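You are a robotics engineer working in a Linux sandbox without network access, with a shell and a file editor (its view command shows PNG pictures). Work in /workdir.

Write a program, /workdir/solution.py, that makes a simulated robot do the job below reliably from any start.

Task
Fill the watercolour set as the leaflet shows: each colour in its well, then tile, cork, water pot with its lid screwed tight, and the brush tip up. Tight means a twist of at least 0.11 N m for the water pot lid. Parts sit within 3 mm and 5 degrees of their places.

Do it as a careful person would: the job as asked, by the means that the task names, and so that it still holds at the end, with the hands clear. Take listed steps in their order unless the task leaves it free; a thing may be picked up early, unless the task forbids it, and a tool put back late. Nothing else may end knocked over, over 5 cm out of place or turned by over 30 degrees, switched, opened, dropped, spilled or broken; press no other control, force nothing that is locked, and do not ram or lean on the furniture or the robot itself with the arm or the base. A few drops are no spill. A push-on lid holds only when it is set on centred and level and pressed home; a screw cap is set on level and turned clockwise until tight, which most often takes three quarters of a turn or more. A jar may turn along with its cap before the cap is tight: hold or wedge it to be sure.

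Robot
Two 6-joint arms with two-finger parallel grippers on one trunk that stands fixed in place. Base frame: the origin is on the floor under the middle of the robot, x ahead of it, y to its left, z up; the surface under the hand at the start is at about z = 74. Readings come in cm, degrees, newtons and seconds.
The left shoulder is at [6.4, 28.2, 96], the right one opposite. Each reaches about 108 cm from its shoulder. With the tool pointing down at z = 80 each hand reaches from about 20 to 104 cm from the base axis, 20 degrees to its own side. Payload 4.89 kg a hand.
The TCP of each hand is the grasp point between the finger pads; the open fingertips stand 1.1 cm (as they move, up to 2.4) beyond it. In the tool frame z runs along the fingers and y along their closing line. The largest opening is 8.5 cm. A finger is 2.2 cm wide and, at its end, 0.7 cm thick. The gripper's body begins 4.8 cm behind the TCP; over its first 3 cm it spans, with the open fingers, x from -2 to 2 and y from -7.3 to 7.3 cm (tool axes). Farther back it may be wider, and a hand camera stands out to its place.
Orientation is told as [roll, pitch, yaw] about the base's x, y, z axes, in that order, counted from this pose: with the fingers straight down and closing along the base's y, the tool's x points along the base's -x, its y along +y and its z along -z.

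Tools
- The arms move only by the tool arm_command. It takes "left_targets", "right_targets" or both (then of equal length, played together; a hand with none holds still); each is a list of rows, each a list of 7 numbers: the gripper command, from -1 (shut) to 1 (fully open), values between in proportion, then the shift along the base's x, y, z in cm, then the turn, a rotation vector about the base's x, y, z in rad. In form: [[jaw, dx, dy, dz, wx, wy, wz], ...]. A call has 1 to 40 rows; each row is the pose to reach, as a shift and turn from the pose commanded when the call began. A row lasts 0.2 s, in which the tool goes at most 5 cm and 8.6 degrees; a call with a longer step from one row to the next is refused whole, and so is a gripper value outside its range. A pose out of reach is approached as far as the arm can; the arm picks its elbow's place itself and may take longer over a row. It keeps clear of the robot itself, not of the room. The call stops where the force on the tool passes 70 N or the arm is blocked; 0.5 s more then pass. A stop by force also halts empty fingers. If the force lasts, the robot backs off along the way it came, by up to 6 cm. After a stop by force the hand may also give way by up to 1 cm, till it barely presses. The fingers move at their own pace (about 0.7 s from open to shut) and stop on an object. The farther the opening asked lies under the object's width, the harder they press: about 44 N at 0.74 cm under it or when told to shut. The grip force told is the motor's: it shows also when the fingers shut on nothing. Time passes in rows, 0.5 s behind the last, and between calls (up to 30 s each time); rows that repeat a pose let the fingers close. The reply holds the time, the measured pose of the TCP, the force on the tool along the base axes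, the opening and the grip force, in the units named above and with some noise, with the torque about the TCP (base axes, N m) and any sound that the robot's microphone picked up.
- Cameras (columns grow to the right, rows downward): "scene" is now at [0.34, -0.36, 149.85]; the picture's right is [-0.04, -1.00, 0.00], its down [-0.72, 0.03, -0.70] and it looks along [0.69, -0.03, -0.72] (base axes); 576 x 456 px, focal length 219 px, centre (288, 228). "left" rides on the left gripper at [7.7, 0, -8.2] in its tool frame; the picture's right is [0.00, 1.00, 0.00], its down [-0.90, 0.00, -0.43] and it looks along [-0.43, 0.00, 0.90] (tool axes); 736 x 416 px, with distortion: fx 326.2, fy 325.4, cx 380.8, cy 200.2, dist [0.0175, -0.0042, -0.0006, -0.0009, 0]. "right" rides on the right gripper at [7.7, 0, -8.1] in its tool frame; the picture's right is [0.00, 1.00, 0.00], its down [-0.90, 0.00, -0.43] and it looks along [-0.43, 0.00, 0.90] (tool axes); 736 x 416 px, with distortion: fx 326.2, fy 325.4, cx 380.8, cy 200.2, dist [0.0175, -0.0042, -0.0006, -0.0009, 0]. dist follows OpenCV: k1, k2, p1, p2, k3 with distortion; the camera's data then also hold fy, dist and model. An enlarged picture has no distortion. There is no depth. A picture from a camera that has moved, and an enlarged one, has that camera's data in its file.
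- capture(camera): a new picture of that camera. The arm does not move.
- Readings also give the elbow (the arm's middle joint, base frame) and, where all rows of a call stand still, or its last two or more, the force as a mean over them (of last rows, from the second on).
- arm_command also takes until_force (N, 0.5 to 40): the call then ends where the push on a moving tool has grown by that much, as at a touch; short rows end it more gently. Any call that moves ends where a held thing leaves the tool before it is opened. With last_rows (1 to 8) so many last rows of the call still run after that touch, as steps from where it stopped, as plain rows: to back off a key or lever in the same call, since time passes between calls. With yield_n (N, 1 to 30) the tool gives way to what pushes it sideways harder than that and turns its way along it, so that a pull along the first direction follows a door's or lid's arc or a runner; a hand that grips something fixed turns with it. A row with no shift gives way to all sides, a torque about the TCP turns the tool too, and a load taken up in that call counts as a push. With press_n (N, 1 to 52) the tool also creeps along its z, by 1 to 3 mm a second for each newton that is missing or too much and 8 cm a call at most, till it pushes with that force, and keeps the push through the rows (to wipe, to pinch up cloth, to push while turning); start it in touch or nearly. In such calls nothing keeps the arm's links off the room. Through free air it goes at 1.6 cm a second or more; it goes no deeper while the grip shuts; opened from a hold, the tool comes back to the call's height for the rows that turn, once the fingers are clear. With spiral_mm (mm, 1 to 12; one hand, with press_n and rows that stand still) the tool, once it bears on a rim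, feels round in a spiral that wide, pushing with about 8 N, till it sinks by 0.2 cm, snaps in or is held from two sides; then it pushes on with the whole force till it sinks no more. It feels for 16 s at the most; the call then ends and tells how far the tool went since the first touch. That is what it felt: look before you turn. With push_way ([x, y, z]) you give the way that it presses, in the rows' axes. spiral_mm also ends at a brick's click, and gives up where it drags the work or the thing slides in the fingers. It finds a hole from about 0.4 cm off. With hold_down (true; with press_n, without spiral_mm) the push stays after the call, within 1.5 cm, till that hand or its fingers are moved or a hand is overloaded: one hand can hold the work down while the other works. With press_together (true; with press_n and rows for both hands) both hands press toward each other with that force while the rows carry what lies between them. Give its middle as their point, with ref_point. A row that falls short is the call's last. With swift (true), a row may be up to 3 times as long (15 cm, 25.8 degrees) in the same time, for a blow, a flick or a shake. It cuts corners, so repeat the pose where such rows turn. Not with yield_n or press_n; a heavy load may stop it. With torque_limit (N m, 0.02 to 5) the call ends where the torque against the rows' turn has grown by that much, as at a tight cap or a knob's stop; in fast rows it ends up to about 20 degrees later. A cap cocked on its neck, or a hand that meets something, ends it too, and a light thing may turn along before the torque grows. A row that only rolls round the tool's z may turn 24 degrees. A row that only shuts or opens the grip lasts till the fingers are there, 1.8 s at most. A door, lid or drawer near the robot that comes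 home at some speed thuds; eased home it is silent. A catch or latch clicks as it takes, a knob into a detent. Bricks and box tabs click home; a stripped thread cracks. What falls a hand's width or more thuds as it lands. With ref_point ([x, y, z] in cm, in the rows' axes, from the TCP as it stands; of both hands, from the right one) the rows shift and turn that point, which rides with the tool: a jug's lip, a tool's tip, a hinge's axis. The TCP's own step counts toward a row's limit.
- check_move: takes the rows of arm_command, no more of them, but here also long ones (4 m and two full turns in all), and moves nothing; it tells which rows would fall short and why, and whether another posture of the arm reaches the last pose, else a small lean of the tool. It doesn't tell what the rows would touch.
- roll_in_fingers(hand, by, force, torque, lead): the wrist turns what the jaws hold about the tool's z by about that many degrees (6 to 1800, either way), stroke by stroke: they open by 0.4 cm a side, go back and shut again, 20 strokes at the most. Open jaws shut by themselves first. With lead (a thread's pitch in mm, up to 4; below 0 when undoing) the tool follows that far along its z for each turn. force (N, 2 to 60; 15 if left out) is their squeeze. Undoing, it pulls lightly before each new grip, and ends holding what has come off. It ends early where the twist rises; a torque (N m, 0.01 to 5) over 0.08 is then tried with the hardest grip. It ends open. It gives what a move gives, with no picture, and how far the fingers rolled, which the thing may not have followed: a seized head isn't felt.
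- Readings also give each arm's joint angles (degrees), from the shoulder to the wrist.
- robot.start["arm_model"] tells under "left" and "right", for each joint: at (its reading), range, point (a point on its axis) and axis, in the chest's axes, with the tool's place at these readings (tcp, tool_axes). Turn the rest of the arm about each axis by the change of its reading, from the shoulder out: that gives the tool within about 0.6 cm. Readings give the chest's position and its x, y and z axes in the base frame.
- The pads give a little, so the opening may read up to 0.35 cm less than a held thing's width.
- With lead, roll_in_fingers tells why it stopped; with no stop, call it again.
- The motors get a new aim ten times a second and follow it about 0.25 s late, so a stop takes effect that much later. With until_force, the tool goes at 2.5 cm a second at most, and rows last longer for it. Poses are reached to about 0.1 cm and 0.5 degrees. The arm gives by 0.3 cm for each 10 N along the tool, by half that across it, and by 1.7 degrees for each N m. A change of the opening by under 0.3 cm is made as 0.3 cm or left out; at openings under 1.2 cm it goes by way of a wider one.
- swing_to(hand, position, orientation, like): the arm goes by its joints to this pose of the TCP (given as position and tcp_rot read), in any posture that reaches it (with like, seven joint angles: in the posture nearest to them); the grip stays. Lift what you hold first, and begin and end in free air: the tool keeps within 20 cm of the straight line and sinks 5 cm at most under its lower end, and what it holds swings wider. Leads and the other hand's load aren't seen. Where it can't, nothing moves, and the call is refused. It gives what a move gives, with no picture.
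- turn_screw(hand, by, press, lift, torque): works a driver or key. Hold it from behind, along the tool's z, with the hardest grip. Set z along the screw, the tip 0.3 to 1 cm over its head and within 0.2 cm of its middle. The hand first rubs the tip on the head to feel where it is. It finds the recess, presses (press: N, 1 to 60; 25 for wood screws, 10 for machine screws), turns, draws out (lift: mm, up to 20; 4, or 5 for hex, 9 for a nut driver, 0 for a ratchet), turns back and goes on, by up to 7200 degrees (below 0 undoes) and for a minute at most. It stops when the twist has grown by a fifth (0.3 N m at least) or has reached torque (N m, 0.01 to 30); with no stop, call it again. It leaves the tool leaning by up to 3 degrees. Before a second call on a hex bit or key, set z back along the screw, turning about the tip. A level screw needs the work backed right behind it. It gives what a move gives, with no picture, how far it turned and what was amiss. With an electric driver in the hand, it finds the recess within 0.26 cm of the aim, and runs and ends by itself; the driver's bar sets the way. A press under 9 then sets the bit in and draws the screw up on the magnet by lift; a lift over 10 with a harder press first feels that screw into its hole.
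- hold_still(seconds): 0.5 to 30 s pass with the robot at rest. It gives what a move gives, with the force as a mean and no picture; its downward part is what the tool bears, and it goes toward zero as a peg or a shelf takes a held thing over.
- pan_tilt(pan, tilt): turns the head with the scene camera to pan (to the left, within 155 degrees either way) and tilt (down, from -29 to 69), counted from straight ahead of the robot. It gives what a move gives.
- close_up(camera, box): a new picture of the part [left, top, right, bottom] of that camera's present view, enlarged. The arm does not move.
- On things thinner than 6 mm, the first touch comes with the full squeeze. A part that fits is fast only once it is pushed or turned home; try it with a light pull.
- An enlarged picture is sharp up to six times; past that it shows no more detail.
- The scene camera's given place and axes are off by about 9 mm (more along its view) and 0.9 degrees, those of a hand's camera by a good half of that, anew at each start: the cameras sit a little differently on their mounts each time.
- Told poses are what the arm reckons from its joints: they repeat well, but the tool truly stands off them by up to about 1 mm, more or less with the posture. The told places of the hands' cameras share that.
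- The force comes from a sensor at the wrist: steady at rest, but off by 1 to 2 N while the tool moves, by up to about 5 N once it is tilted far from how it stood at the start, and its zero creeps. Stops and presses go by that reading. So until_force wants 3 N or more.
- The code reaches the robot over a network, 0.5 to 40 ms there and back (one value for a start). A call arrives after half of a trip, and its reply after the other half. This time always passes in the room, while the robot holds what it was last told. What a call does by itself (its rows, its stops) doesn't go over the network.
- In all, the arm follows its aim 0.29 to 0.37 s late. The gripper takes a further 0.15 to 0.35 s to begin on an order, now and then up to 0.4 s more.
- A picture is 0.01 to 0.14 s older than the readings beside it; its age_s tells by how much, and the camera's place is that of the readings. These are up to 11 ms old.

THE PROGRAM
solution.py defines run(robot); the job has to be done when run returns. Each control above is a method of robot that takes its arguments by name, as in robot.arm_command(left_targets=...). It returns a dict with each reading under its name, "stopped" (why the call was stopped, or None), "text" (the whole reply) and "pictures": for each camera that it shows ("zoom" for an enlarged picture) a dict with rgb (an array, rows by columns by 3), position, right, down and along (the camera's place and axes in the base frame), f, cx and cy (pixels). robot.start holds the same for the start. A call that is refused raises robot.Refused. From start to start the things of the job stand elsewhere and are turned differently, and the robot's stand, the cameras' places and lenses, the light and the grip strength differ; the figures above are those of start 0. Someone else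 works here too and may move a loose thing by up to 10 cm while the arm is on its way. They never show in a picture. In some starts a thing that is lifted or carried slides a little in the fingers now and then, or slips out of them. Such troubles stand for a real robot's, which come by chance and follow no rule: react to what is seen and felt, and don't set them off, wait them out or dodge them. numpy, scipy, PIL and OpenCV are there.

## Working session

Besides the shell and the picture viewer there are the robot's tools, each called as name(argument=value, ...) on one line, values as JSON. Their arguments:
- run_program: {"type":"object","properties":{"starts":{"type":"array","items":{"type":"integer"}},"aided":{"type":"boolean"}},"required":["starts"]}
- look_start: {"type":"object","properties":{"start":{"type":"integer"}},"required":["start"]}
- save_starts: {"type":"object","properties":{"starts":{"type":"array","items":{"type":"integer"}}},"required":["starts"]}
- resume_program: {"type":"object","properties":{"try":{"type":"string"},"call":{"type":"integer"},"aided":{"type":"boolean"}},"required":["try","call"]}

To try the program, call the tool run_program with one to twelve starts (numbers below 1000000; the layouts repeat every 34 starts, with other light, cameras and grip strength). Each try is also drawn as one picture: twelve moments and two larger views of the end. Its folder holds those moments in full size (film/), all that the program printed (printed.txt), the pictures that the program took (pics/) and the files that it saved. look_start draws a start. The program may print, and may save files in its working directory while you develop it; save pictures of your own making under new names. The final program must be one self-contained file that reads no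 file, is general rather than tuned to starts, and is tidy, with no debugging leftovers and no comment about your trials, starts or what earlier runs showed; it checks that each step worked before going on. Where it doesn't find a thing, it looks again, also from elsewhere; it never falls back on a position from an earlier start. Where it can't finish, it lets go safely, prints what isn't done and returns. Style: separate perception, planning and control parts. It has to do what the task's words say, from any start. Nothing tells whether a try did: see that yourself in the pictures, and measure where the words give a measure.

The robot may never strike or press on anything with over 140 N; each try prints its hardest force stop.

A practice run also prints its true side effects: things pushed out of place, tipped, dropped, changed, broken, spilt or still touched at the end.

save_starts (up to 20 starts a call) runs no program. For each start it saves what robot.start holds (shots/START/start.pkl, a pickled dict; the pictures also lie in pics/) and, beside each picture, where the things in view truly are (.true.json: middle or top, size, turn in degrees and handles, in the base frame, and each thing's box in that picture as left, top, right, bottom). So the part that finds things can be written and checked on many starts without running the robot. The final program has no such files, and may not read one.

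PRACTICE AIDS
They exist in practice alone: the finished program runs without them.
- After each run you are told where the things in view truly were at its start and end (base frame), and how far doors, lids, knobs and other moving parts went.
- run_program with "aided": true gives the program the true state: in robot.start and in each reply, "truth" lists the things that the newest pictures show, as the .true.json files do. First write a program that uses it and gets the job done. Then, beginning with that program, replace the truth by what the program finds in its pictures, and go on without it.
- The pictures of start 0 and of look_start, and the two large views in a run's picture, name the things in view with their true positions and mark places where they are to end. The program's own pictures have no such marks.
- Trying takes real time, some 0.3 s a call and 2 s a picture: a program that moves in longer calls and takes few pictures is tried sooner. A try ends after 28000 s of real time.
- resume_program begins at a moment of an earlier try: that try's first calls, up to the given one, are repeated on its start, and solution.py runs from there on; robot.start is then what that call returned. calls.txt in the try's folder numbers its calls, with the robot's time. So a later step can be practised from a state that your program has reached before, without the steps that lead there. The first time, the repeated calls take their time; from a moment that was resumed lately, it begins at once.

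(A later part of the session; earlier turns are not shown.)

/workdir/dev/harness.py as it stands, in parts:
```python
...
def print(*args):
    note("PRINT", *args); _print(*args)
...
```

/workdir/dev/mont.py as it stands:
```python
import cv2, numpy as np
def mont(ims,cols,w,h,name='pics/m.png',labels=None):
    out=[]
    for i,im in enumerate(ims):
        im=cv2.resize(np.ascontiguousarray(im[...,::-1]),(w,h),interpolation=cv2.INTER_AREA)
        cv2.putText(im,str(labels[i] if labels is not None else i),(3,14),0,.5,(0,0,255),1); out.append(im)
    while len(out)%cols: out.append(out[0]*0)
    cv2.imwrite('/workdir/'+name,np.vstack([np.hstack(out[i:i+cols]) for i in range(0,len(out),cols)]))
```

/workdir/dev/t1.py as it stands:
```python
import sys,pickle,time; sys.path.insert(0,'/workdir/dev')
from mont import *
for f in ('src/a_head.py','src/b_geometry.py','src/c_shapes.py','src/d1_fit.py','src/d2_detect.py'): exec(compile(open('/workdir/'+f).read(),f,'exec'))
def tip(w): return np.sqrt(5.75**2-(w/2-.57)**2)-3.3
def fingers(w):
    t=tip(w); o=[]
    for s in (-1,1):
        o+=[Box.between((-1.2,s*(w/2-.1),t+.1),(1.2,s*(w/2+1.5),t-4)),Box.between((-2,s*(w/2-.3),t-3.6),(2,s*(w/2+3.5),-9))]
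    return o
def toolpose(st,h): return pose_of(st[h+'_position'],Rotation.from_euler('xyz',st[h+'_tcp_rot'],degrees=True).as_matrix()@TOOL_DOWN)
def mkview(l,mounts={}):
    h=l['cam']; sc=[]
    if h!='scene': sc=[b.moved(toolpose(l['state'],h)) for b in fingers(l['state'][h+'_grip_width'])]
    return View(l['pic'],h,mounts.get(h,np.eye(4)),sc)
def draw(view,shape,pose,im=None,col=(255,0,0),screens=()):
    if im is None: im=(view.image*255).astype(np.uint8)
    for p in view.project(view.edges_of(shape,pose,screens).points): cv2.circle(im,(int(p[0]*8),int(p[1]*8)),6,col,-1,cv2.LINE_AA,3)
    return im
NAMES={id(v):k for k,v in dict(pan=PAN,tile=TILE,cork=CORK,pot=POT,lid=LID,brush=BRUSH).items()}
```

```bash
cd /workdir && cat src/h_job.py; cat dev/harness.py dev/replay.py dev/build.py
```

```text
# --------------------------------------------------------------------------------------
# Control: the job, step by step
# --------------------------------------------------------------------------------------

class Load:
    """A part in a hand, with its pose in the tool frame."""

    def __init__(self, side, thing, name, in_hand, width):
        self.side, self.thing, self.name, self.in_hand, self.width = side, thing, name, in_hand, width
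        self.shape = thing.shape

    def tool_for(self, pose):
        return pose @ inverse(self.in_hand)


class Job:
    def __init__(self, robot):
        self.rig = Rig(robot)
        self.place = self.planner = self.load = self.working = None

    # Moving about

    def parking_pose(self, side):
        outward = self.rig.linkages[side].outward
        return pose_of((36, 54 * outward, 108), turn(Z, 20 * outward) @ TOOL_DOWN)

    def park(self):
        if self.working:
            self.travel(self.working, self.parking_pose(self.working))
            self.working = None

    def travel(self, side, goal, opening=None, settle=2):
        """Takes a hand, with what it holds, to a pose; the other arm is out of the way."""
        if self.working != side:
            self.park()
        self.working = side
        rig, load = self.rig, self.load
        spheres = load_spheres(load.shape, load.in_hand) if load else None
        width = load.width if load else max(rig.opening(side), opening or 0)
        corners = self.planner.path(side, rig.tool(side), goal, width, spheres, load.thing if load else None)
        if corners is None:
            raise Setback("there is no free path")
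        stopped = rig.move(side, corners, opening, 3.5 if load else 4.5, settle)
        if stopped or gap_between(rig.tool(side), goal)[0] > 0.6:
            raise Setback(f"the hand didn't arrive: {stopped}")

    # Getting to know the workplace

    def start(self):
        rig = self.rig
        for side in SIDES:
            rig.move(side, [self.parking_pose(side)])
        board, holder = self.find_set()
        self.place = Workplace(board, holder)
        self.planner = Planner(rig.linkages, rig.cameras, self.place)
        rig.face(board[:3, 3] - 10 * X)
        overview = self.overview()
        self.calibrate(overview)
        self.take_stock(overview)

    def find_set(self):
        """Rough poses of the board and the holder; the head looks round till it sees them."""
        for azimuth in (0, -35, 35, -70, 70):
            centre = turn(Z, azimuth) @ (72, 0, TABLE_HEIGHT + BOARD_SIZE[2] + HOLDER_SIZE[2])
            self.rig.face(centre)
            view = self.rig.panorama(Box(pose_of(centre, turn(Z, azimuth)), (33, 66, 0)).corners(), 650)
            holder = find_slab(view, HOLDER, centre, (28, 45), range(0, 360, 3))
            board = find_slab(view, BOARD, holder.pose[:3, 3] - Z * HOLDER_SIZE[2], (12, 28), np.arange(-45, 45, 1.5) + azimuth)
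            note("find_set", holder.support, board.support)
            if holder.support > 0.6 and board.support > 0.45:
                return board.pose, holder.pose
        raise Setback("the holder isn't in sight")

    def overview(self):
        area = Box.between((-40, -52, 0), (26, 52, 2)).moved(self.place.board)
        return self.rig.panorama(area.corners(), 1250)

    def calibrate(self, overview):
        """Finds how the cameras sit on their mounts, from views of the holder."""
        rig, place = self.rig, self.place
        views = [overview]
        for side in SIDES[::-1]:
            for tool in self.planner.calibration_views(side):
                self.travel(side, tool)
                views.append(rig.look_at(side, HOLDER.body.moved(place.holder).grown(-2 * (X + Y)), most=1.5))
        fits = []
        for view in views:
            rough = find_slab(view, HOLDER, place.holder[:3, 3], (13, 13), heading(place.holder) + np.arange(-45, 46, 3))
            fits.append(fit_pose(HOLDER, rough.pose, [view], 0.15, leeway(2.0, 3.0)))
        note("calibration", [round(fit.support, 2) for fit in fits])
        good = [(view, fit) for view, fit in zip(views, fits) if fit.support > 0.6]
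        holder, mounts = calibrate(*zip(*good), pose_of(good[-1][1].pose[:3, 3], turn(Z, heading(good[-1][1].pose))))
        rig.mounts.update(mounts)
        overview.pose = overview.told @ rig.mounts["scene"]
        place.move_holder(holder)
        board = find_slab(overview, BOARD, np.r_[place.board[:2, 3], holder[2, 3] - HOLDER_SIZE[2]], (4, 4), heading(place.board) + np.arange(-3, 3.1)).pose
        place.board = pose_of(board[:3, 3], turn(Z, heading(board)))
        place.board[:3, 3] = overview.at_height(overview.project(board[:3, 3]), holder[2, 3] - HOLDER_SIZE[2])
        note("holder", holder[:3, 3], heading(holder), "board", place.board[:3, 3], heading(place.board))

    def table_white(self, view):
        """The colour that white has in a picture, judged from the table in front of the board."""
        points = carry(self.place.board, [(x, y, -BOARD_SIZE[2]) for x in range(-30, -17, 2) for y in range(-30, 31, 2)])
        return 1.12 * np.median(view.sample(view.project(points[view.inside(points)]), 2.4), axis=0)

    def take_stock(self, view):
        """Brings the list of loose things up to date from an overview."""
        place = self.place
        place.clutter = find_clutter(view, place.board, self.table_white(view))
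        place.things = [thing for thing in place.things if thing.seated_as or self.still_there(view, thing)]
        self.add_sightings(view)

    def still_there(self, view, thing):
        fit = fit_pose(thing.shape, thing.pose, [view], 0.3, leeway(0.3, 2.0, rise=0.1))
        return fit.support > 0.6

    def add_sightings(self, view):
        place = self.place
        shapes = [shape for shape in (PAN, TILE, CORK, POT, LID, BRUSH) if self.missing(shape)]
        for sighting in detect(view, shapes, place.ground):
            if sighting.support > 0.62 and self.missing(sighting.shape) and not any(overlap(sighting, thing) for thing in place.things):
                thing = Thing(sighting.shape, sighting.pose)
                colour = paint_of(view, thing.pose) if thing.shape is PAN else None
                if colour is not None:
                    thing.distant_misfits = paint_misfits(colour, 0.15)
                place.things.append(thing)
                note("seen", thing, sighting.support, colour)

    def missing(self, shape):
        """Whether fewer things of a shape are known than the set has."""
        return sum(thing.shape is shape for thing in self.place.things) < list(SHAPES.values()).count(shape)

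    def survey(self):
        """Looks over the whole workplace again, with the arms out of the way."""
        self.park()
        view = self.overview()
        self.refind_holder(view)
        self.take_stock(view)

    def refind_holder(self, view):
        """Follows the holder if a picture shows that it has been moved."""
        place = self.place
        slab = place.filled_holder()
        here = fit_pose(slab, place.holder, [view], 0.3, leeway(0.3, 0.2, spin=1.0, rise=0.1))
        if here.support < 0.7:
            there = find_slab(view, slab, place.holder[:3, 3], (14, 14), heading(place.holder) + np.arange(-60, 61, 3))
            there = fit_pose(slab, pose_of(np.r_[there.pose[:2, 3], place.holder[2, 3]], turn(Z, heading(there.pose))), [view], 0.7, leeway(1.0, 0.2, spin=3.0, rise=0.05))
            note("refind holder", here.support, there.support, there.pose[:3, 3])
            if there.support > max(0.6, here.support + 0.1):
                place.move_holder(there.pose)

    def search(self, name):
        """Looks for a part with the head camera, and then from above with the hands' cameras."""
        self.survey()
        for y, x in itertools.product((-38, -19, 0, 19, 38), (10, -8, -26)):
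            if self.place.named(name):
                return
            point = carry(self.place.board, (x, y, 0))
            options = [(strain + 0.5 * (side != self.working), side, tool) for side in SIDES
                       for tool, _, strain in self.planner.viewpoints(side, point, (32,), (12, 28), (-30, 0, 30))]
            if options:
                _, side, tool = min(options, key=lambda option: option[0])
                self.travel(side, tool, MAX_OPENING)
                self.add_sightings(self.rig.look_at(side, Box(pose_of(point), (11, 16, 1))))

    # Taking a part

    def inspect(self, thing, side, tool):
        """Measures a part from two directions; tells the pictures that it used."""
        views = []
        for viewpoint in self.planner.inspection_views(side, thing, tool):
            self.travel(side, viewpoint, MAX_OPENING)
            views.append(self.rig.look_at(side, thing.shape.body.moved(thing.pose).grown(2.2), most=3.0))
        screens = self.screens_around(thing)
        guesses = [thing.pose]
        for view in views:
            guesses += [sighting.pose for sighting in detect(view, [thing.shape], self.place.ground, screens)
                        if np.linalg.norm(sighting.middle - middle_of(thing.shape, thing.pose)) < 2.5]
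        if thing.shape is PAN and thing.pose[2, 2] < 0.7:
            guesses += [guess @ pose_of(Z * PAN.size[2], turn(X, 180)) for guess in guesses]
        sightings = [Sighting(thing.shape, fit_pose(thing.shape, guess, views, 0.5, screens=screens)) for guess in guesses]
        sightings = [sighting for sighting in sightings if all(colours_agree(view, thing.shape, sighting.pose) for view in views)]
        best = max(sightings, key=lambda sighting: sighting.score, default=None)
        fit = best and fit_pose(thing.shape, best.pose, views, 0.15, screens=screens)
        note("inspect", thing, fit and fit.supports, len(guesses), fit and Thing(thing.shape, fit.pose))
        if not fit or len(fit.supports) < 2 or min(fit.supports) < 0.5 or fit.support < 0.6:
            self.place.things.remove(thing)
            raise Setback("a part isn't where it was seen")
        thing.pose = fit.pose
        if thing.shape is PAN:
            colours = [paint_of(view, thing.pose) for view in views]
            thing.close_misfits += [paint_misfits(colour, 0.08) for colour in colours if colour is not None]
            note("colours", colours)
        return views

    def screens_around(self, thing):
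        """Boxes of what stands near a thing and may hide it."""
        middle = middle_of(thing.shape, thing.pose)
        near = [other for other in self.place.things if other is not thing and 2.5 < np.linalg.norm(other.pose[:3, 3] - middle) < 12]
        return [box.grown(0.1) for other in near for box in other.boxes()] + [HOLDER.body.moved(self.place.holder)]

    def pick(self, thing, name, transfer, views):
        """Takes a part, after a last look from just above it."""
        rig, side, shape, grip = self.rig, transfer.side, thing.shape, transfer.grip
        self.travel(side, transfer.tool @ pose_of(-Z * STAND_OFF), transfer.opening)
        view = rig.look_at(side, shape.body.moved(thing.pose).grown(1.0))
        screens = self.screens_around(thing)
        fit = fit_pose(shape, thing.pose, views + [view], 0.2, leeway(0.3, 5.0), screens)
        last = fit_pose(shape, fit.pose, [view], 0.2, leeway(0.1, 1.0, rise=0.03), screens)
        note("last look", fit.supports, last.support, step_between(thing.pose, last.pose))
        if last.support < 0.5:
            raise Setback("the part has moved")
        tool = nearest_likeness(shape, last.pose, thing.pose) @ inverse(thing.pose) @ transfer.tool
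        thing.pose = tool @ inverse(grip.pose)
        if rig.move(side, [tool @ pose_of(-Z * (STAND_OFF - 0.5)), tool], stride=0.5, until_force=6.0):
            raise Setback("a finger touched something on the way down")
        rig.set_jaws(side, grip.width - 0.9)
        note("gripped", rig.opening(side), grip.width, rig.readings[side + "_grasp_force"], step_between(tool, rig.tool(side)))
        self.load = Load(side, thing, name, inverse(grip.pose), grip.width)
        rig.held_width[side] = grip.width
        self.check_hold()
        if rig.move(side, [shifted(rig.tool(side), 1.5 * Z)], stride=0.75):
            raise Setback("the part didn't come up")
        self.measure_load([self.look_at_load()])

    def check_hold(self):
        load = self.load
        if not -0.45 < self.rig.opening(load.side) - load.width < 0.3:
            raise Setback("the part isn't held as it should be")

    def look_at_load(self):
        load = self.load
        return self.rig.look_at(load.side, load.shape.body.moved(self.rig.tool(load.side) @ load.in_hand).grown(0.8))

    def measure_load(self, views):
        """Finds how the part sits in the fingers."""
        self.check_hold()
        load = self.load
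        tool = self.rig.tool_in(views[-1])
        spreads = np.r_[0.5, 0.08, 0.5, np.radians([0.7, 10.0, 0.7])]
        axes = np.kron(np.eye(2), tool[:3, :3])
        prior = axes @ np.diag(spreads ** -2.0) @ axes.T
        screens = [HOLDER.body.moved(self.place.holder).grown(-0.05)]
        fit = fit_pose(load.shape, tool @ load.in_hand, views, 0.25, prior, screens)
        if fit.support < 0.75:
            middle = pose_of(middle_of(load.shape, load.in_hand))
            for x, z, pitch in itertools.product((0, -0.5, 0.5), (0, 0.4), (0, -12, 12, -25, 25)):
                slid = pose_of((x, 0, z)) @ middle @ pose_of(rotation=turn(Y, pitch)) @ inverse(middle) @ load.in_hand
                other = fit_pose(load.shape, tool @ slid, views, 0.4, prior, screens)
                fit = other if other.support > fit.support + 0.03 else fit
        note("in hand", fit.supports, step_between(load.in_hand, inverse(tool) @ fit.pose))
        if fit.support < 0.45:
            raise Setback("the part doesn't show in the fingers")
        load.in_hand = nearest_likeness(load.shape, inverse(tool) @ fit.pose, load.in_hand)
        load.thing.pose = tool @ load.in_hand

    # Putting a part down

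    def let_go(self, room):
        """Opens the fingers and draws the hand back."""
        rig, load = self.rig, self.load
        load.thing.pose = rig.tool(load.side) @ load.in_hand
        rig.set_jaws(load.side, load.width + room)
        self.load, rig.held_width[load.side] = None, None
        rig.move(load.side, [rig.tool(load.side) @ pose_of(-Z * STAND_OFF)], stride=1.2)

    def set_down(self, stop):
        """Sets the held part down on flat ground."""
        rig, load = self.rig, self.load
        self.travel(load.side, load.tool_for(shifted(stop, 1.2 * Z)))
        self.measure_load([self.look_at_load()])
        if rig.move(load.side, [load.tool_for(shifted(stop, 0.5 * Z))], stride=0.5, settle=1):
            raise Setback("the part met something on the way down")
        rig.move(load.side, [load.tool_for(shifted(stop, -0.3 * Z))], stride=0.1, settle=0, until_force=4.0)
        self.let_go(1.2)
        load.thing.pose = stop

    def seat_for_load(self):
        """Which of the like poses of the place suits the grip, as a turn in the place's frame; None if none does."""
        load = self.load
        obstacles = Obstacles([box.grown(-0.15) for box in self.place.obstacles(without=load.thing)])
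        seat = self.place.seat(load.name)
        cost, tool = self.planner.best_tool(load.side, likenesses(load.shape, seat), inverse(load.in_hand), (load.width + RELEASE,), obstacles)
        return inverse(seat) @ tool @ load.in_hand if np.isfinite(cost) else None

    def measure_holder(self, views):
        place = self.place
        screens = [box.grown(0.25) for thing in place.things for box in thing.boxes()
                   if np.linalg.norm(thing.pose[:3, 3] - place.holder[:3, 3]) < 28]
        prior = leeway(0.3, 0.15, spin=1.0, rise=0.2)
        fit = fit_pose(HOLDER, place.holder, views, 0.25, prior, screens)
        note("holder", fit.supports, step_between(place.holder, fit.pose))
        if fit.support < 0.5:
            raise Setback("the holder isn't where it was")
        place.move_holder(fit.pose)

    def sight(self):
        """Measures the held part and its place in the same pictures."""
        side = self.load.side
        views = [self.rig.look(side), self.look_at_load()]
        self.measure_load(views[1:])
        self.measure_holder(views)
        if self.load.name == "lid":
            pot = self.place.seated("pot")
            fit = fit_pose(POT, pot.pose, views, 0.15, leeway(0.1, 0.2, spin=1.0, rise=0.03), [box.grown(0.15) for box in self.load.thing.boxes()] + [HOLDER.body.moved(self.place.holder)])
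            note("pot", fit.supports, step_between(pot.pose, fit.pose))
            pot.pose = fit.pose if fit.support > 0.5 else pot.pose

    def line_up(self, spin, height):
        """Holds the part over its place, at a height over its seat, till the pictures show it in line."""
        rig, load = self.rig, self.load
        for _ in range(5):
            goal = load.tool_for(shifted(self.place.seat(load.name) @ spin, height * Z))
            if gap_between(rig.tool(load.side), goal)[0] > 3.0 or rig.move(load.side, [goal], stride=0.6):
                raise Setback("the part can't be lined up")
            self.sight()
            seat = self.place.seat(load.name) @ spin
            error = step_between(load.thing.pose, seat)
            note("line up", error, step_between(goal, rig.tool(load.side)))
            if np.linalg.norm(error[:2]) < 0.05 and np.degrees(np.linalg.norm(error[3:])) < 1.0:
                return

    def insert(self):
        """Puts the held part into its place and lets go of it."""
        rig, load, place = self.rig, self.load, self.place
        side, name = load.side, load.name
        spin = self.seat_for_load()
        if spin is None:
            raise Setback("the grip doesn't suit the place")
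        depth = {"brush": HOLE_DEPTH, "lid": POT.height - POT.size[2] - 0.1}.get(name, WELL_DEPTH)
        self.travel(side, load.tool_for(shifted(place.seat(name) @ spin, (depth + 1.8) * Z)))
        self.sight()
        for attempt in range(4):
            self.line_up(spin, depth + 0.35)
            seated = load.tool_for(place.seat(name) @ spin)
            stopped = rig.move(side, [shifted(seated, -0.25 * Z)], stride=0.1, settle=1, until_force=4.0)
            short = rig.tool(side)[2, 3] - seated[2, 3]
            note("down", stopped, short, rig.force(side), step_between(seated, rig.tool(side)))
            if short < 0.3 or name == "lid":
                break
            rig.move(side, [shifted(rig.tool(side), 0.4 * Z)], stride=0.4)
            self.sight()
        else:
            raise Setback("the part doesn't go into its place")
        if name == "lid":
            self.screw_lid()
        self.let_go(RELEASE)
        self.check_seat(load.thing, name, side)

    def screw_lid(self):
        pass

    def check_seat(self, thing, name, side):
        """Looks whether a part sits in its place."""
        views = [self.rig.look(side), self.rig.look_at(side, thing.shape.body.moved(thing.pose).grown(1.0))]
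        self.measure_holder(views)
        seat = nearest_likeness(thing.shape, self.place.seat(name), thing.pose)
        fit = fit_pose(thing.shape, seat, views[1:], 0.3, leeway(0.3, 5.0), self.screens_around(thing))
        thing.pose = nearest_likeness(thing.shape, fit.pose, seat)
        distance, angle = gap_between(thing.pose, seat)
        note("seated", name, fit.supports, step_between(seat, thing.pose))
        if fit.support < 0.5 or distance > 0.25 or angle > 4.0:
            raise Setback("the part doesn't sit in its place")
        thing.seated_as = name

    # The whole job

    def advance(self, name):
        """Brings the named part one move nearer to its place."""
        thing = self.place.named(name)
        if thing is None:
            self.search(name)
            return
        transfer = self.planner.transfer(thing, name)
        side, views = None, None
        while transfer is None and side is None or transfer and transfer.side != side:
            side = transfer.side if transfer else max(SIDES, key=lambda side: self.rig.linkages[side].slack(pose_of(thing.pose[:3, 3], TOOL_DOWN)))
            first = views is None
            views = self.inspect(thing, side, transfer.tool if transfer else pose_of(thing.pose[:3, 3], TOOL_DOWN))
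            if self.place.named(name) is not thing:
                return
            transfer = self.planner.transfer(thing, name)
            if not first:
                break
        if transfer is None:
            raise Setback("no grip on the part is free")
        note("transfer", name, transfer.side, transfer.cost, transfer.opening, transfer.grip.width, transfer.tool, transfer.stop)
        self.pick(thing, name, transfer, [view for view in views if view.camera == transfer.side])
        if transfer.stop is None:
            self.insert()
        else:
            self.set_down(transfer.stop)

    def recover(self):
        """After a setback: sets down what is still held, draws back and looks at everything again."""
        rig, load = self.rig, self.load
        if load:
            if rig.opening(load.side) > load.width - 0.5:
                rig.move(load.side, [shifted(rig.tool(load.side), 1.5 * Z)], stride=0.75)
                _, stop = self.planner.stop_for(load.thing, load.name, load.side, inverse(load.in_hand), load.width, [X, -X] if load.shape is BRUSH else [up_axis(rig.tool(load.side) @ load.in_hand)])
                self.set_down(stop)
            else:
                self.place.things.remove(load.thing)
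                self.load, rig.held_width[load.side] = None, None
        if self.working:
            rig.move(self.working, [rig.tool(self.working) @ pose_of(-Z * 2.0)], stride=1.0)
        self.survey()

    def fill(self):
        for name in STEPS:
            for _ in range(12):
                if self.place.seated(name) or (name == "lid" and not self.place.seated("pot")):
                    break
                try:
                    self.advance(name)
                except Setback as setback:
                    print(f"{name}: {setback}")
                    self.recover()
        self.park()


def run(robot):
    job = Job(robot)
    job.start()
    job.fill()
    left = [name for name in STEPS if not job.place.seated(name)]
    print("Not done: " + ", ".join(left) if left else "The set is filled.")

# ---- development harness (not part of the final program) ----
import pickle, time, traceback
_LOG = dict(calls=[], notes=[])
_OUT = []
_KIND = {id(v): k for k, v in dict(pan=PAN, tile=TILE, cork=CORK, pot=POT, lid=LID, brush=BRUSH).items()}
def _fmt(a):
    if isinstance(a, Thing):
        m = middle_of(a.shape, a.pose)
        return f"{_KIND[id(a.shape)]}({m[0]:.2f},{m[1]:.2f},{m[2]:.2f} h{heading(a.pose):.0f} t{angle_between(a.pose[:3,2],Z):.0f})"
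    if isinstance(a, np.ndarray):
        if a.shape == (4, 4):
            return f"<{a[0,3]:.1f},{a[1,3]:.1f},{a[2,3]:.1f} h{heading(a):.0f} z{a[:3,2].round(2).tolist()}>"
        if a.shape == (6,):
            return "[" + " ".join(f"{x*10:.1f}" for x in a[:3]) + "mm " + " ".join(f"{x:.1f}" for x in np.degrees(a[3:])) + "d]"
        return "[" + " ".join(f"{x:.2f}" for x in a.ravel()) + "]"
    if isinstance(a, (list, tuple)):
        return "[" + " ".join(_fmt(x) for x in a) + "]"
    if isinstance(a, (float, np.floating)):
        return f"{a:.2f}"
    return str(a)
def note(*args):
    line = f"{len(_LOG['calls'])}: " + " ".join(_fmt(a) for a in args)
    _OUT.append(line)
    if globals().get("ECHO"): _print(line)
_print = print
def print(*args):
    note("PRINT", *args); _print(*args)
class _Recorder:
    def __init__(self, robot):
        self._r = robot; self.Refused = robot.Refused; self.start = robot.start
        _LOG['start'] = self._strip(robot.start)
    def _strip(self, reply):
        out = {k: v for k, v in reply.items() if k != 'pictures'}
        out['pictures'] = {c: {k: v for k, v in p.items() if k != 'rgb'} for c, p in reply.get('pictures', {}).items()}
        return out
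    def __getattr__(self, name):
        def call(**kw):
            try:
                reply = getattr(self._r, name)(**kw)
            except self._r.Refused as e:
                _LOG['calls'].append((name, kw, str(e))); note("REFUSED", name, e); raise
            _LOG['calls'].append((name, kw, self._strip(reply)))
            extra = [l for l in reply['text'].split('\n') if not any(l.startswith(p) for p in ('clock', 'left_', 'right_', 'chest', 'head', 'left joints', 'right joints'))]
            if name not in ('capture', 'close_up') and extra: note("  text", name, " | ".join(extra))
            return reply
        return call
_run = run
def run(robot):
    t = time.time()
    try:
        (globals().get("experiment") or _run)(_Recorder(robot))
    except Exception:
        note(traceback.format_exc()); _print(traceback.format_exc()[-600:])
    finally:
        _print("real", round(time.time() - t), "cpu", round(time.process_time()))
        pickle.dump(_LOG, open("log.pkl", "wb")); open("notes.txt", "w").write("\n".join(_OUT) + "\n")
"""load(run): a fake robot that replays a logged try. python dev/replay.py runs/NNN replays with the present src."""
import sys,glob,pickle,cv2,numpy as np
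sys.path.insert(0,'/workdir/dev')
from mont import *
def source(ns):
    for f in sorted(glob.glob('/workdir/src/*.py'))+['/workdir/dev/harness.py']: exec(compile(open(f).read(),f,'exec'),ns)
class End(BaseException): pass
class Fake:
    class Refused(Exception): pass
    def __init__(s,run,until=10**9):
        run=glob.glob(f'/workdir/runs/{int(run):03d}_*')[0] if str(run).isdigit() else run
        s.log=pickle.load(open(run+'/log.pkl','rb')); s.until=until
        files=sorted((f for f in glob.glob(run+'/pics/*.png') if not f.split('/')[-1].startswith('000')),key=lambda f:int(f.split('/')[-1].split('_')[0]))
        n=sum(len(c[2]['pictures']) for c in s.log['calls'] if isinstance(c[2],dict)); files=files[len(files)-n:] if len(files)>n else files
        s.files={}
        for i,(name,kw,r) in enumerate(s.log['calls']):
            for c in (r['pictures'] if isinstance(r,dict) else ()): s.files[i,c]=files.pop(0) if files else None
        s.start=s.log['start']; s.n=0
        for c,p in s.start['pictures'].items(): p['rgb']=cv2.imread(f'{run}/pics/000_{c}.png')[...,::-1].copy()
    def reply(s,i):
        r=dict(s.log['calls'][i][2]); r['pictures']={c:dict(p,rgb=cv2.imread(s.files[i,c])[...,::-1].copy()) for c,p in r['pictures'].items()}
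        return r
    def image(s,n):
        "picture of call number n (1-based)"
        return list(s.reply(n-1)['pictures'].values())[0]['rgb']
    def __getattr__(s,name):
        def call(**kw):
            if s.n>=min(s.until,len(s.log['calls'])): raise End('end')
            nm,k,r=s.log['calls'][s.n]
            if nm!=name: raise End(f'diverged at {s.n+1}: {name} for {nm}')
            s.n+=1
            if isinstance(r,str): raise s.Refused(r)
            return s.reply(s.n-1)
        return call
if __name__=='__main__':
    ns={'ECHO':True}; source(ns)
    try: ns['_run'](ns['_Recorder'](Fake(sys.argv[1],int(sys.argv[2]) if len(sys.argv)>2 else 10**9)))
    except End as e: print(e)
import sys,glob,re
src=''.join(open(f).read()+('\n' if not f.endswith('h_job.py') else '') for f in sorted(glob.glob('/workdir/src/*.py')))
if 'final' in sys.argv:
    src=re.sub(r'^ *note\(.*\)\n','',src,flags=re.M)
else:
    src+=''.join(open(f).read() for f in sys.argv[1:])+open('/workdir/dev/harness.py').read()
open('/workdir/solution.py','w').write(src)
```

```bash
cd /workdir && cut -c1-220 runs/007*/notes.txt | grep -v "seen" | head -150
```

```text
6: find_set 0.94 0.85
35: calibration [0.95 0.97 0.97 0.97 0.96 0.98 0.96 0.97 0.98 0.99 0.98]
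35: holder [79.65 -6.99 76.88] 0.26 board [83.07 -6.97 74.73] 0.25
39: inspect pan(66.94,-48.79,74.56 h-58 t0) [1.00 0.81] 3 pan(66.78,-48.79,74.75 h-58 t1)
39: colours [[0.83 0.40 0.42] [0.55 0.19 0.20]]
39: transfer red right 3.84 5.77 3.97 <66.8,-48.8,77.1 h-148 z[-0.01, -0.0, -1.0]> None
41: last look [1.00 0.81 0.01] 0.02 [-0.3 -0.2 -0.0mm 0.0 -0.0 0.1d]
41: PRINT red: the part has moved
54: inspect pan(69.88,-56.84,74.52 h-57 t1) [1.00 0.95] 3 pan(69.63,-56.82,74.76 h-58 t1)
54: colours [[0.85 0.48 0.50] [0.63 0.17 0.19]]
54: transfer red right 2.25 4.37 2.57 <69.6,-56.8,77.2 h122 z[-0.0, 0.01, -1.0]> None
56: last look [1.00 0.82 0.86] 0.94 [0.1 0.4 -0.3mm -0.0 -0.1 -0.1d]
58: gripped 2.60 2.57 37.70 [-0.2 -0.0 0.2mm -0.1 0.2 -0.4d]
60: in hand [0.84] [-0.9 -0.4 1.0mm 0.2 3.6 -0.2d]
63: in hand [0.81] [0.2 -0.0 -0.2mm 0.1 0.3 0.0d]
63: holder [0.93 0.96] [0.8 -0.6 0.3mm 0.0 -0.1 0.0d]
66: in hand [0.83] [-0.1 -0.0 0.1mm 0.1 -0.0 0.1d]
66: holder [0.95 1.00] [-0.0 -0.0 0.1mm -0.0 -0.1 -0.0d]
66: line up [-0.5 0.2 -9.9mm 0.1 0.1 0.1d] [0.4 -0.1 0.4mm 0.0 -0.1 0.1d]
69: in hand [0.83] [0.1 -0.0 -0.1mm 0.1 0.0 0.0d]
69: holder [0.95 1.00] [-0.2 -0.1 -0.2mm 0.0 -0.0 -0.0d]
69: line up [0.6 0.2 -9.9mm 0.1 0.0 0.1d] [-0.7 -0.3 0.2mm -0.1 -0.1 0.0d]
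72: in hand [0.83] [-0.1 -0.0 0.1mm 0.0 -0.0 0.0d]
72: holder [0.95 1.00] [0.2 0.3 -0.1mm 0.0 -0.0 -0.0d]
72: line up [-0.1 0.2 -9.0mm 0.1 -0.4 0.1d] [0.5 -0.3 -0.4mm -0.0 0.5 0.0d]
73:   text arm_command stopped in row 10 (right hand): the force on the tool changed by as much as was asked; the commanded pose now lies on the row's line, as far along as the tool got
73: down stopped in row 10 (right hand): the force on the tool changed by as much as was asked; the commanded pose now lies on the row's line, as far along as the tool got 0.25 [-0.20 -0.60 1.10] [-0.6 0.2 2.5mm -0.2 -0.
77: holder [0.94 0.95] [-0.2 -0.0 0.2mm 0.0 -0.1 0.0d]
77: seated red [1.00] [-1.6 0.3 1.3mm -0.1 0.7 -0.1d]
82: inspect pan(70.03,35.24,74.55 h-40 t3) [0.92 0.88] 3 pan(70.09,35.31,74.75 h-39 t1)
82: colours [[0.83 0.52 0.36] [0.68 0.37 0.18]]
82: transfer orange left 4.83 4.37 2.57 <69.9,35.5,77.3 h141 z[0.1, -0.07, -0.99]> None
84: last look [1.00 0.69 0.47] 0.98 [0.2 0.4 -0.4mm -0.8 -0.3 -0.1d]
86: gripped 2.60 2.57 42.90 [0.5 0.3 0.5mm -0.1 -0.2 -0.1d]
88: in hand [0.75] [0.8 -0.0 0.6mm -0.0 0.8 -0.0d]
91: in hand [0.79] [0.1 0.1 0.0mm -0.2 0.3 -0.0d]
91: holder [0.96 1.00] [-0.2 0.7 0.1mm -0.0 -0.0 -0.1d]
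94: in hand [0.81] [-0.1 0.0 0.1mm -0.1 -0.0 -0.1d]
94: holder [0.95 1.00] [0.1 -0.1 0.1mm -0.0 -0.0 0.0d]
94: line up [-0.6 0.1 -9.4mm -0.1 -0.3 0.1d] [0.4 -0.3 0.0mm 0.0 0.4 -0.2d]
97: in hand [0.78] [0.1 0.0 -0.1mm -0.0 0.0 -0.0d]
97: holder [0.96 1.00] [-0.0 -0.2 -0.1mm -0.0 -0.0 -0.0d]
97: line up [-0.7 0.1 -9.5mm -0.1 0.1 0.1d] [0.3 -0.2 -0.0mm -0.0 -0.1 -0.1d]
100: in hand [0.78] [-0.0 0.0 0.0mm -0.0 -0.0 0.0d]
100: holder [0.96 1.00] [-0.2 0.0 0.0mm -0.0 -0.0 0.0d]
100: line up [0.3 0.0 -9.5mm -0.1 0.1 -0.4d] [-0.7 0.1 0.1mm 0.0 -0.1 0.4d]
101:   text arm_command stopped in row 6 (left hand): the force on the tool changed by as much as was asked; the commanded pose now lies on the row's line, as far along as the tool got
101: down stopped in row 6 (left hand): the force on the tool changed by as much as was asked; the commanded pose now lies on the row's line, as far along as the tool got 0.63 [0.20 -0.40 1.00] [-0.6 -0.0 6.3mm 0.0 -0.1 
104: in hand [0.79] [-0.0 0.0 0.0mm -0.1 -0.0 -0.0d]
104: holder [0.96 1.00] [0.0 -0.1 -0.0mm -0.1 -0.0 -0.0d]
107: in hand [0.79] [0.0 -0.0 -0.0mm -0.0 0.0 0.0d]
107: holder [0.96 1.00] [0.0 0.0 0.1mm -0.1 -0.0 0.0d]
107: line up [-0.1 1.0 -8.9mm -0.2 0.1 0.1d] [-0.1 -0.9 -0.6mm 0.2 -0.1 -0.1d]
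110: in hand [0.78] [0.1 -0.0 -0.1mm 0.0 0.0 0.0d]
110: holder [0.96 1.00] [-0.0 -0.1 -0.1mm -0.0 -0.0 -0.0d]
110: line up [-0.0 0.1 -10.0mm 0.3 -0.5 0.1d] [0.2 0.3 0.6mm -0.3 0.4 -0.1d]
111:   text arm_command stopped in row 7 (left hand): the force on the tool changed by as much as was asked; the commanded pose now lies on the row's line, as far along as the tool got
111: down stopped in row 7 (left hand): the force on the tool changed by as much as was asked; the commanded pose now lies on the row's line, as far along as the tool got 0.58 [0.10 -0.20 0.40] [-0.9 0.2 5.8mm 0.2 0.0 -0
114: in hand [0.80] [-0.1 0.0 0.1mm -0.0 -0.0 -0.0d]
114: holder [0.95 1.00] [0.2 0.2 0.0mm -0.0 -0.0 0.0d]
117: in hand [0.79] [0.0 -0.0 -0.0mm -0.0 0.0 -0.0d]
117: holder [0.95 1.00] [-0.2 -0.1 0.2mm -0.1 -0.0 0.0d]
117: line up [-0.4 0.5 -9.7mm 0.4 0.0 0.0d] [0.2 -0.1 0.3mm -0.3 -0.0 -0.0d]
120: in hand [0.77] [0.0 -0.0 -0.0mm 0.0 0.0 -0.0d]
120: holder [0.95 1.00] [-0.0 0.1 -0.1mm -0.1 -0.0 -0.0d]
120: line up [0.6 0.3 -9.6mm -0.1 0.1 0.0d] [-0.8 0.2 0.1mm 0.2 -0.1 -0.0d]
123: in hand [0.78] [-0.0 0.0 0.0mm -0.0 -0.0 0.0d]
123: holder [0.95 1.00] [0.1 -0.1 -0.1mm -0.1 -0.0 0.1d]
123: line up [-0.1 0.3 -9.4mm -0.2 -0.4 0.0d] [0.3 -0.1 -0.2mm 0.2 0.5 -0.0d]
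124:   text arm_command stopped in row 7 (left hand): the force on the tool changed by as much as was asked; the commanded pose now lies on the row's line, as far along as the tool got
124: down stopped in row 7 (left hand): the force on the tool changed by as much as was asked; the commanded pose now lies on the row's line, as far along as the tool got 0.70 [0.60 -0.10 1.10] [0.3 -0.4 7.0mm 0.1 0.3 -0
127: in hand [0.77] [0.0 0.0 -0.0mm -0.0 0.0 -0.0d]
127: holder [0.96 1.00] [-0.0 -0.0 0.1mm -0.0 -0.0 -0.0d]
130: in hand [0.78] [-0.0 -0.0 0.0mm 0.0 0.0 0.0d]
130: holder [0.95 1.00] [-0.0 0.3 -0.1mm -0.0 -0.0 0.0d]
130: line up [-0.5 0.6 -10.6mm 0.4 0.2 0.0d] [0.2 0.0 0.9mm -0.4 -0.2 -0.0d]
133: in hand [0.77] [0.0 -0.0 -0.0mm 0.0 0.0 -0.0d]
133: holder [0.95 1.00] [0.2 -0.2 0.0mm -0.1 -0.0 -0.0d]
133: line up [0.1 -0.7 -9.2mm -0.1 0.3 -0.0d] [-0.4 0.6 -0.3mm 0.1 -0.2 -0.1d]
136: in hand [0.81] [-0.0 -0.0 0.0mm 0.0 -0.0 -0.0d]
136: holder [0.95 1.00] [-0.2 -0.2 0.1mm -0.0 -0.0 -0.0d]
136: line up [-0.6 0.4 -9.1mm -0.1 -0.3 -0.0d] [0.3 -0.3 -0.3mm 0.2 0.3 -0.0d]
139: in hand [0.79] [-0.0 0.0 0.1mm -0.0 -0.0 0.0d]
139: holder [0.96 1.00] [-0.0 0.1 -0.2mm -0.1 -0.0 -0.0d]
139: line up [-0.1 0.2 -9.8mm -0.1 -0.2 -0.0d] [-0.2 -0.1 0.1mm 0.1 0.3 0.0d]
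140:   text arm_command stopped in row 8 (left hand): the force on the tool changed by as much as was asked; the commanded pose now lies on the row's line, as far along as the tool got
140: down stopped in row 8 (left hand): the force on the tool changed by as much as was asked; the commanded pose now lies on the row's line, as far along as the tool got 0.55 [0.40 -0.70 -0.20] [-1.1 -0.1 5.5mm -0.2 0.0
143: in hand [0.78] [0.0 -0.0 -0.0mm -0.0 0.0 -0.0d]
143: holder [0.96 1.00] [-0.1 -0.0 0.0mm -0.0 -0.0 0.0d]
143: PRINT orange: the part doesn't go into its place
146: in hand [0.75] [-0.0 0.0 0.0mm -0.1 -0.0 0.0d]
148:   text arm_command stopped in row 7 (left hand): the force on the tool changed by as much as was asked; the commanded pose now lies on the row's line, as far along as the tool got
163: inspect pan(61.07,-7.06,74.47 h0 t0) [0.99 0.96] 3 pan(61.13,-7.17,74.78 h0 t1)
163: colours [[0.99 0.66 0.47] [0.93 0.50 0.22]]
163: transfer orange right 3.17 4.37 2.57 <61.2,-7.2,77.2 h-180 z[-0.02, -0.0, -1.0]> None
165: last look [0.99 0.99 0.85] 0.97 [-0.4 0.0 -0.4mm 0.1 0.6 0.1d]
167: gripped 2.60 2.57 42.90 [0.0 -0.6 0.4mm -0.0 -0.2 0.1d]
169: in hand [0.76] [0.0 -0.3 1.2mm 0.0 -0.1 -0.0d]
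172: in hand [0.76] [-0.6 0.0 -0.1mm -0.1 -1.4 0.1d]
172: holder [0.96 0.98] [0.4 -0.5 -0.2mm -0.0 -0.1 0.0d]
175: in hand [0.82] [0.0 0.0 0.0mm -0.0 0.0 -0.0d]
175: holder [0.96 0.99] [0.0 0.0 -0.1mm 0.0 -0.0 0.0d]
175: line up [0.1 -0.1 -9.3mm 0.3 -0.1 0.2d] [-0.0 0.1 -0.5mm -0.2 -0.0 -0.2d]
176:   text arm_command stopped in row 13 (right hand): the force on the tool changed by as much as was asked; the commanded pose now lies on the row's line, as far along as the tool got
176: down stopped in row 13 (right hand): the force on the tool changed by as much as was asked; the commanded pose now lies on the row's line, as far along as the tool got 0.11 [0.20 0.40 1.20] [-0.3 0.1 1.1mm -0.0 0.0 
180: holder [0.98 0.96] [-0.1 0.0 0.1mm 0.0 -0.0 -0.0d]
180: seated orange [1.00] [-0.6 0.2 1.5mm -0.2 0.8 0.2d]
185: inspect pan(62.43,-22.12,74.53 h-44 t0) [0.87 0.90] 3 pan(62.25,-22.03,74.79 h-45 t1)
185: colours [[0.88 0.73 0.20] [0.99 0.82 0.23]]
185: transfer yellow left 2.25 4.37 2.57 <62.3,-22.1,77.2 h135 z[-0.01, 0.02, -1.0]> None
187: last look [0.88 0.87 0.69] 1.00 [-0.1 0.3 -0.3mm -0.1 -0.1 0.1d]
189: gripped 2.60 2.57 43.00 [0.4 0.0 -0.2mm 0.2 0.0 -0.0d]
191: in hand [0.80] [-0.3 -0.0 0.5mm 0.2 -1.1 -0.6d]
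194: in hand [0.79] [0.1 0.1 -0.0mm -0.2 0.0 0.3d]
194: holder [0.95 0.91] [-0.4 0.4 -0.0mm -0.0 -0.0 0.0d]
197: in hand [0.75] [0.5 0.0 0.1mm -0.0 1.4 -0.0d]
197: holder [0.96] [-0.0 0.1 -0.0mm -0.0 -0.0 -0.0d]
197: line up [-0.1 0.8 -9.0mm -0.2 -1.5 -0.1d] [0.5 -0.5 -0.4mm 0.1 0.2 -0.0d]
200: in hand [0.83] [-0.6 -0.0 -0.1mm -0.0 -1.4 0.0d]
200: holder [0.95] [0.1 -0.1 0.1mm -0.0 -0.0 -0.0d]
200: line up [0.2 -0.1 -9.2mm -0.1 1.7 -0.1d] [-1.0 0.3 -0.2mm -0.0 -0.4 0.0d]
203: in hand [0.77] [0.6 0.0 0.1mm -0.0 1.4 -0.0d]
203: holder [0.97] [0.0 0.2 0.1mm -0.0 -0.0 -0.0d]
203: line up [-0.2 0.2 -9.5mm -0.2 -1.3 -0.1d] [0.6 0.1 0.3mm 0.2 -0.0 0.0d]
206: in hand [0.82] [-0.5 -0.0 -0.1mm 0.0 -1.4 0.0d]
206: holder [0.97] [-0.1 -0.0 0.0mm -0.0 -0.0 0.0d]
206: line up [-0.4 0.4 -9.6mm 0.3 1.3 -0.1d] [-0.4 -0.2 0.0mm -0.3 0.0 0.0d]
209: in hand [0.78] [0.5 0.0 0.2mm -0.1 1.3 0.0d]
209: holder [0.97] [0.2 -0.1 -0.1mm -0.0 -0.0 0.0d]
209: line up [0.4 -0.5 -8.9mm 0.0 -1.6 -0.1d] [0.4 0.8 -0.6mm -0.1 0.3 0.0d]
210:   text arm_command stopped in row 11 (left hand): the force on the tool changed by as much as was asked; the commanded pose now lies on the row's line, as far along as the tool got
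210: down stopped in row 11 (left hand): the force on the tool changed by as much as was asked; the commanded pose now lies on the row's line, as far along as the tool got 0.13 [-0.30 -0.30 0.50] [-0.6 -0.4 1.3mm 0.4 0.5
214: holder [0.96] [0.1 0.1 0.1mm -0.0 -0.0 -0.0d]
214: seated yellow [1.00] [-0.5 -0.5 1.2mm -0.2 0.7 -0.0d]
215: PRINT The set is filled.
```

```bash
cd /workdir && python3 - <<'E'
import json,glob
f=glob.glob('shots/0/pics/*scene*.true.json')[0]
d=json.load(open(f))
for t in (d if isinstance(d,list) else d.get('things',d)): print(t)
E
ls runs/007*; ls runs/007*/pics | wc -l; cat runs/007*/printed.txt | tail -5; cat dev/t6.py
```

```text
{'name': 'pan holder', 'centre': [79.6, -7.0, 76.0], 'size': [29.0, 19.0, 2.2], 'yaw': -90.0, 'tilt': 0, 'foot_top_z': [74.9, 77.1], 'box': [264, 203, 326, 234]}
{'name': 'yellow paint pan', 'centre': [62.3, -22.0, 74.8], 'size': [2.6, 4.0, 1.6], 'yaw': -135.0, 'tilt': 0, 'foot_top_z': [74.0, 75.5], 'box': [325, 240, 335, 249]}
{'name': 'orange paint pan', 'centre': [70.2, 35.3, 74.8], 'size': [2.6, 4.0, 1.6], 'yaw': 50.0, 'tilt': 0, 'foot_top_z': [74.0, 75.5], 'box': [198, 231, 209, 240]}
{'name': 'red paint pan', 'centre': [66.8, -48.8, 74.8], 'size': [2.6, 4.0, 1.6], 'yaw': 32.0, 'tilt': 0, 'foot_top_z': [74.0, 75.5], 'box': [379, 231, 390, 240]}
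{'name': 'pink paint pan', 'centre': [56.4, 3.0, 74.8], 'size': [2.6, 4.0, 1.6], 'yaw': -101.0, 'tilt': 0, 'foot_top_z': [74.0, 75.5], 'box': [270, 252, 278, 262]}
{'name': 'purple paint pan', 'centre': [67.7, -41.3, 75.7], 'size': [2.6, 4.0, 1.6], 'yaw': 174.0, 'tilt': 0, 'foot_top_z': [74.9, 76.4], 'box': [364, 230, 374, 236]}
{'name': 'blue paint pan', 'centre': [66.1, 18.1, 75.3], 'size': [2.6, 4.0, 1.6], 'yaw': 124.0, 'tilt': 15, 'foot_top_z': [74.0, 76.7], 'box': [235, 235, 245, 245]}
{'name': 'teal paint pan', 'centre': [81.9, 13.5, 75.7], 'size': [2.6, 4.0, 1.6], 'yaw': -82.0, 'tilt': 0, 'foot_top_z': [74.9, 76.4], 'box': [249, 212, 255, 220]}
{'name': 'green paint pan', 'centre': [74.8, -39.8, 75.7], 'size': [2.6, 4.0, 1.6], 'yaw': -178.0, 'tilt': 0, 'foot_top_z': [74.9, 76.4], 'box': [356, 220, 366, 226]}
{'name': 'brown paint pan', 'centre': [80.9, 35.4, 74.8], 'size': [2.6, 4.0, 1.6], 'yaw': -126.0, 'tilt': 0, 'foot_top_z': [74.0, 75.5], 'box': [203, 216, 213, 224]}
{'name': 'beige paint pan', 'centre': [87.3, -47.7, 75.5], 'size': [2.6, 4.0, 1.6], 'yaw': -53.0, 'tilt': 21, 'foot_top_z': [74.0, 77.0], 'box': [365, 203, 374, 210]}
{'name': 'grey paint pan', 'centre': [92.7, -18.5, 75.7], 'size': [2.6, 4.0, 1.6], 'yaw': 75.0, 'tilt': 0, 'foot_top_z': [74.9, 76.4]}
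{'name': 'black paint pan', 'centre': [78.7, 27.1, 75.7], 'size': [2.6, 4.0, 1.6], 'yaw': 4.0, 'tilt': 0, 'foot_top_z': [74.9, 76.4], 'box': [219, 218, 229, 224]}
{'name': 'mixing tile', 'centre': [91.8, 26.0, 75.7], 'size': [8.6, 5.0, 1.6], 'yaw': -112.0, 'tilt': 0, 'foot_top_z': [74.9, 76.5], 'box': [220, 198, 239, 209]}
{'name': 'cork dabbing block', 'centre': [91.7, 14.6, 76.0], 'size': [3.6, 5.0, 2.2], 'yaw': 14.0, 'tilt': 0, 'foot_top_z': [74.9, 77.1], 'box': [246, 199, 257, 207]}
{'name': 'square water pot', 'centre': [82.8, -33.2, 76.9], 'size': [4.6, 4.6, 4.1], 'yaw': -160.0, 'tilt': 0, 'foot_top_z': [74.9, 79.0], 'box': [338, 205, 351, 217]}
calls.txt
film
film.png
log.pkl
notes.txt
pics
printed.txt
solution.py
242
red: the part has moved
orange: the part doesn't go into its place
The set is filled.
real 198 cpu 20
exec(open('/workdir/dev/t1.py').read())
L=pickle.load(open('runs/006_start0/log.pkl','rb')); M=pickle.load(open('dev/m0.pkl','rb'))
o=np.array([79.6,-7,0])
v=mkview(L[0],M); im=(255*v.image**.8).astype(np.uint8); im=cv2.resize(im,None,fx=2,fy=2,interpolation=cv2.INTER_CUBIC)
def seg(v,im,a,b,k=1,col=(255,0,0)):
    for p in v.project(o+np.linspace(a,b,25)): cv2.circle(im,(int((p[0]+.5)*k),int((p[1]+.5)*k)),1,col,-1)
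seg(v,im,[37,-67,74],[37,-67,140],2); seg(v,im,[37,-77,74],[37,-77,140],2,(0,255,0)); seg(v,im,[37,-67,0],[-60,-67,0],2); seg(v,im,[37,-77,0],[-60,-77,0],2,(0,255,0))
seg(v,im,[37,-65,74],[37,65,74],2)
v=mkview(L[4],M); im2=(255*v.image).astype(np.uint8)
class Sheet:
    def edges(s,eye): return Edges.rectangle(np.zeros(3),(30,42),1)
best=None
for lean in (5,10,15,20):
    R=turn(Y,lean-90); P=pose_of(o+[21,0,74.2]+R[:,0]*15,R); f=fit_pose(Sheet(),P,[v,mkview(L[5],M)]+[mkview(L[i],M) for i in (16,18,20,22)],1.5,leeway(3,10))
    print(lean,np.round(f.supports,2),(carry(f.pose,[[-15,21,0],[-15,-21,0],[15,21,0],[15,-21,0]])-o).round(1).tolist())
    if best is None or f.support>best.support: best=f
draw(v,Sheet(),best.pose,im2)
cv2.imwrite('pics/m.png',np.hstack([im[0:760,640:1152],np.pad(im2,((0,304),(0,0),(0,0)))])[...,::-1])
# rest of the brush: triangulate by hand
def tri(obs):
    A=np.zeros((3,3)); b=np.zeros(3)
    for i,px in obs:
        v=mkview(L[i],M); d=v.rays(np.array(px)*736/552); Q=np.eye(3)-np.outer(d,d); A+=Q; b+=Q@v.eye
    return (np.linalg.solve(A,b)-o).round(2)
print('post top front', tri([(15,(251,123)),(21,(251,116))]),tri([(15,(273,123)),(21,(273,116))]),tri([(15,(420,123)),(21,(423,116))]),tri([(15,(445,123)),(21,(448,116))]))
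print('post foot', tri([(15,(251,110)),(21,(251,100))]))
```

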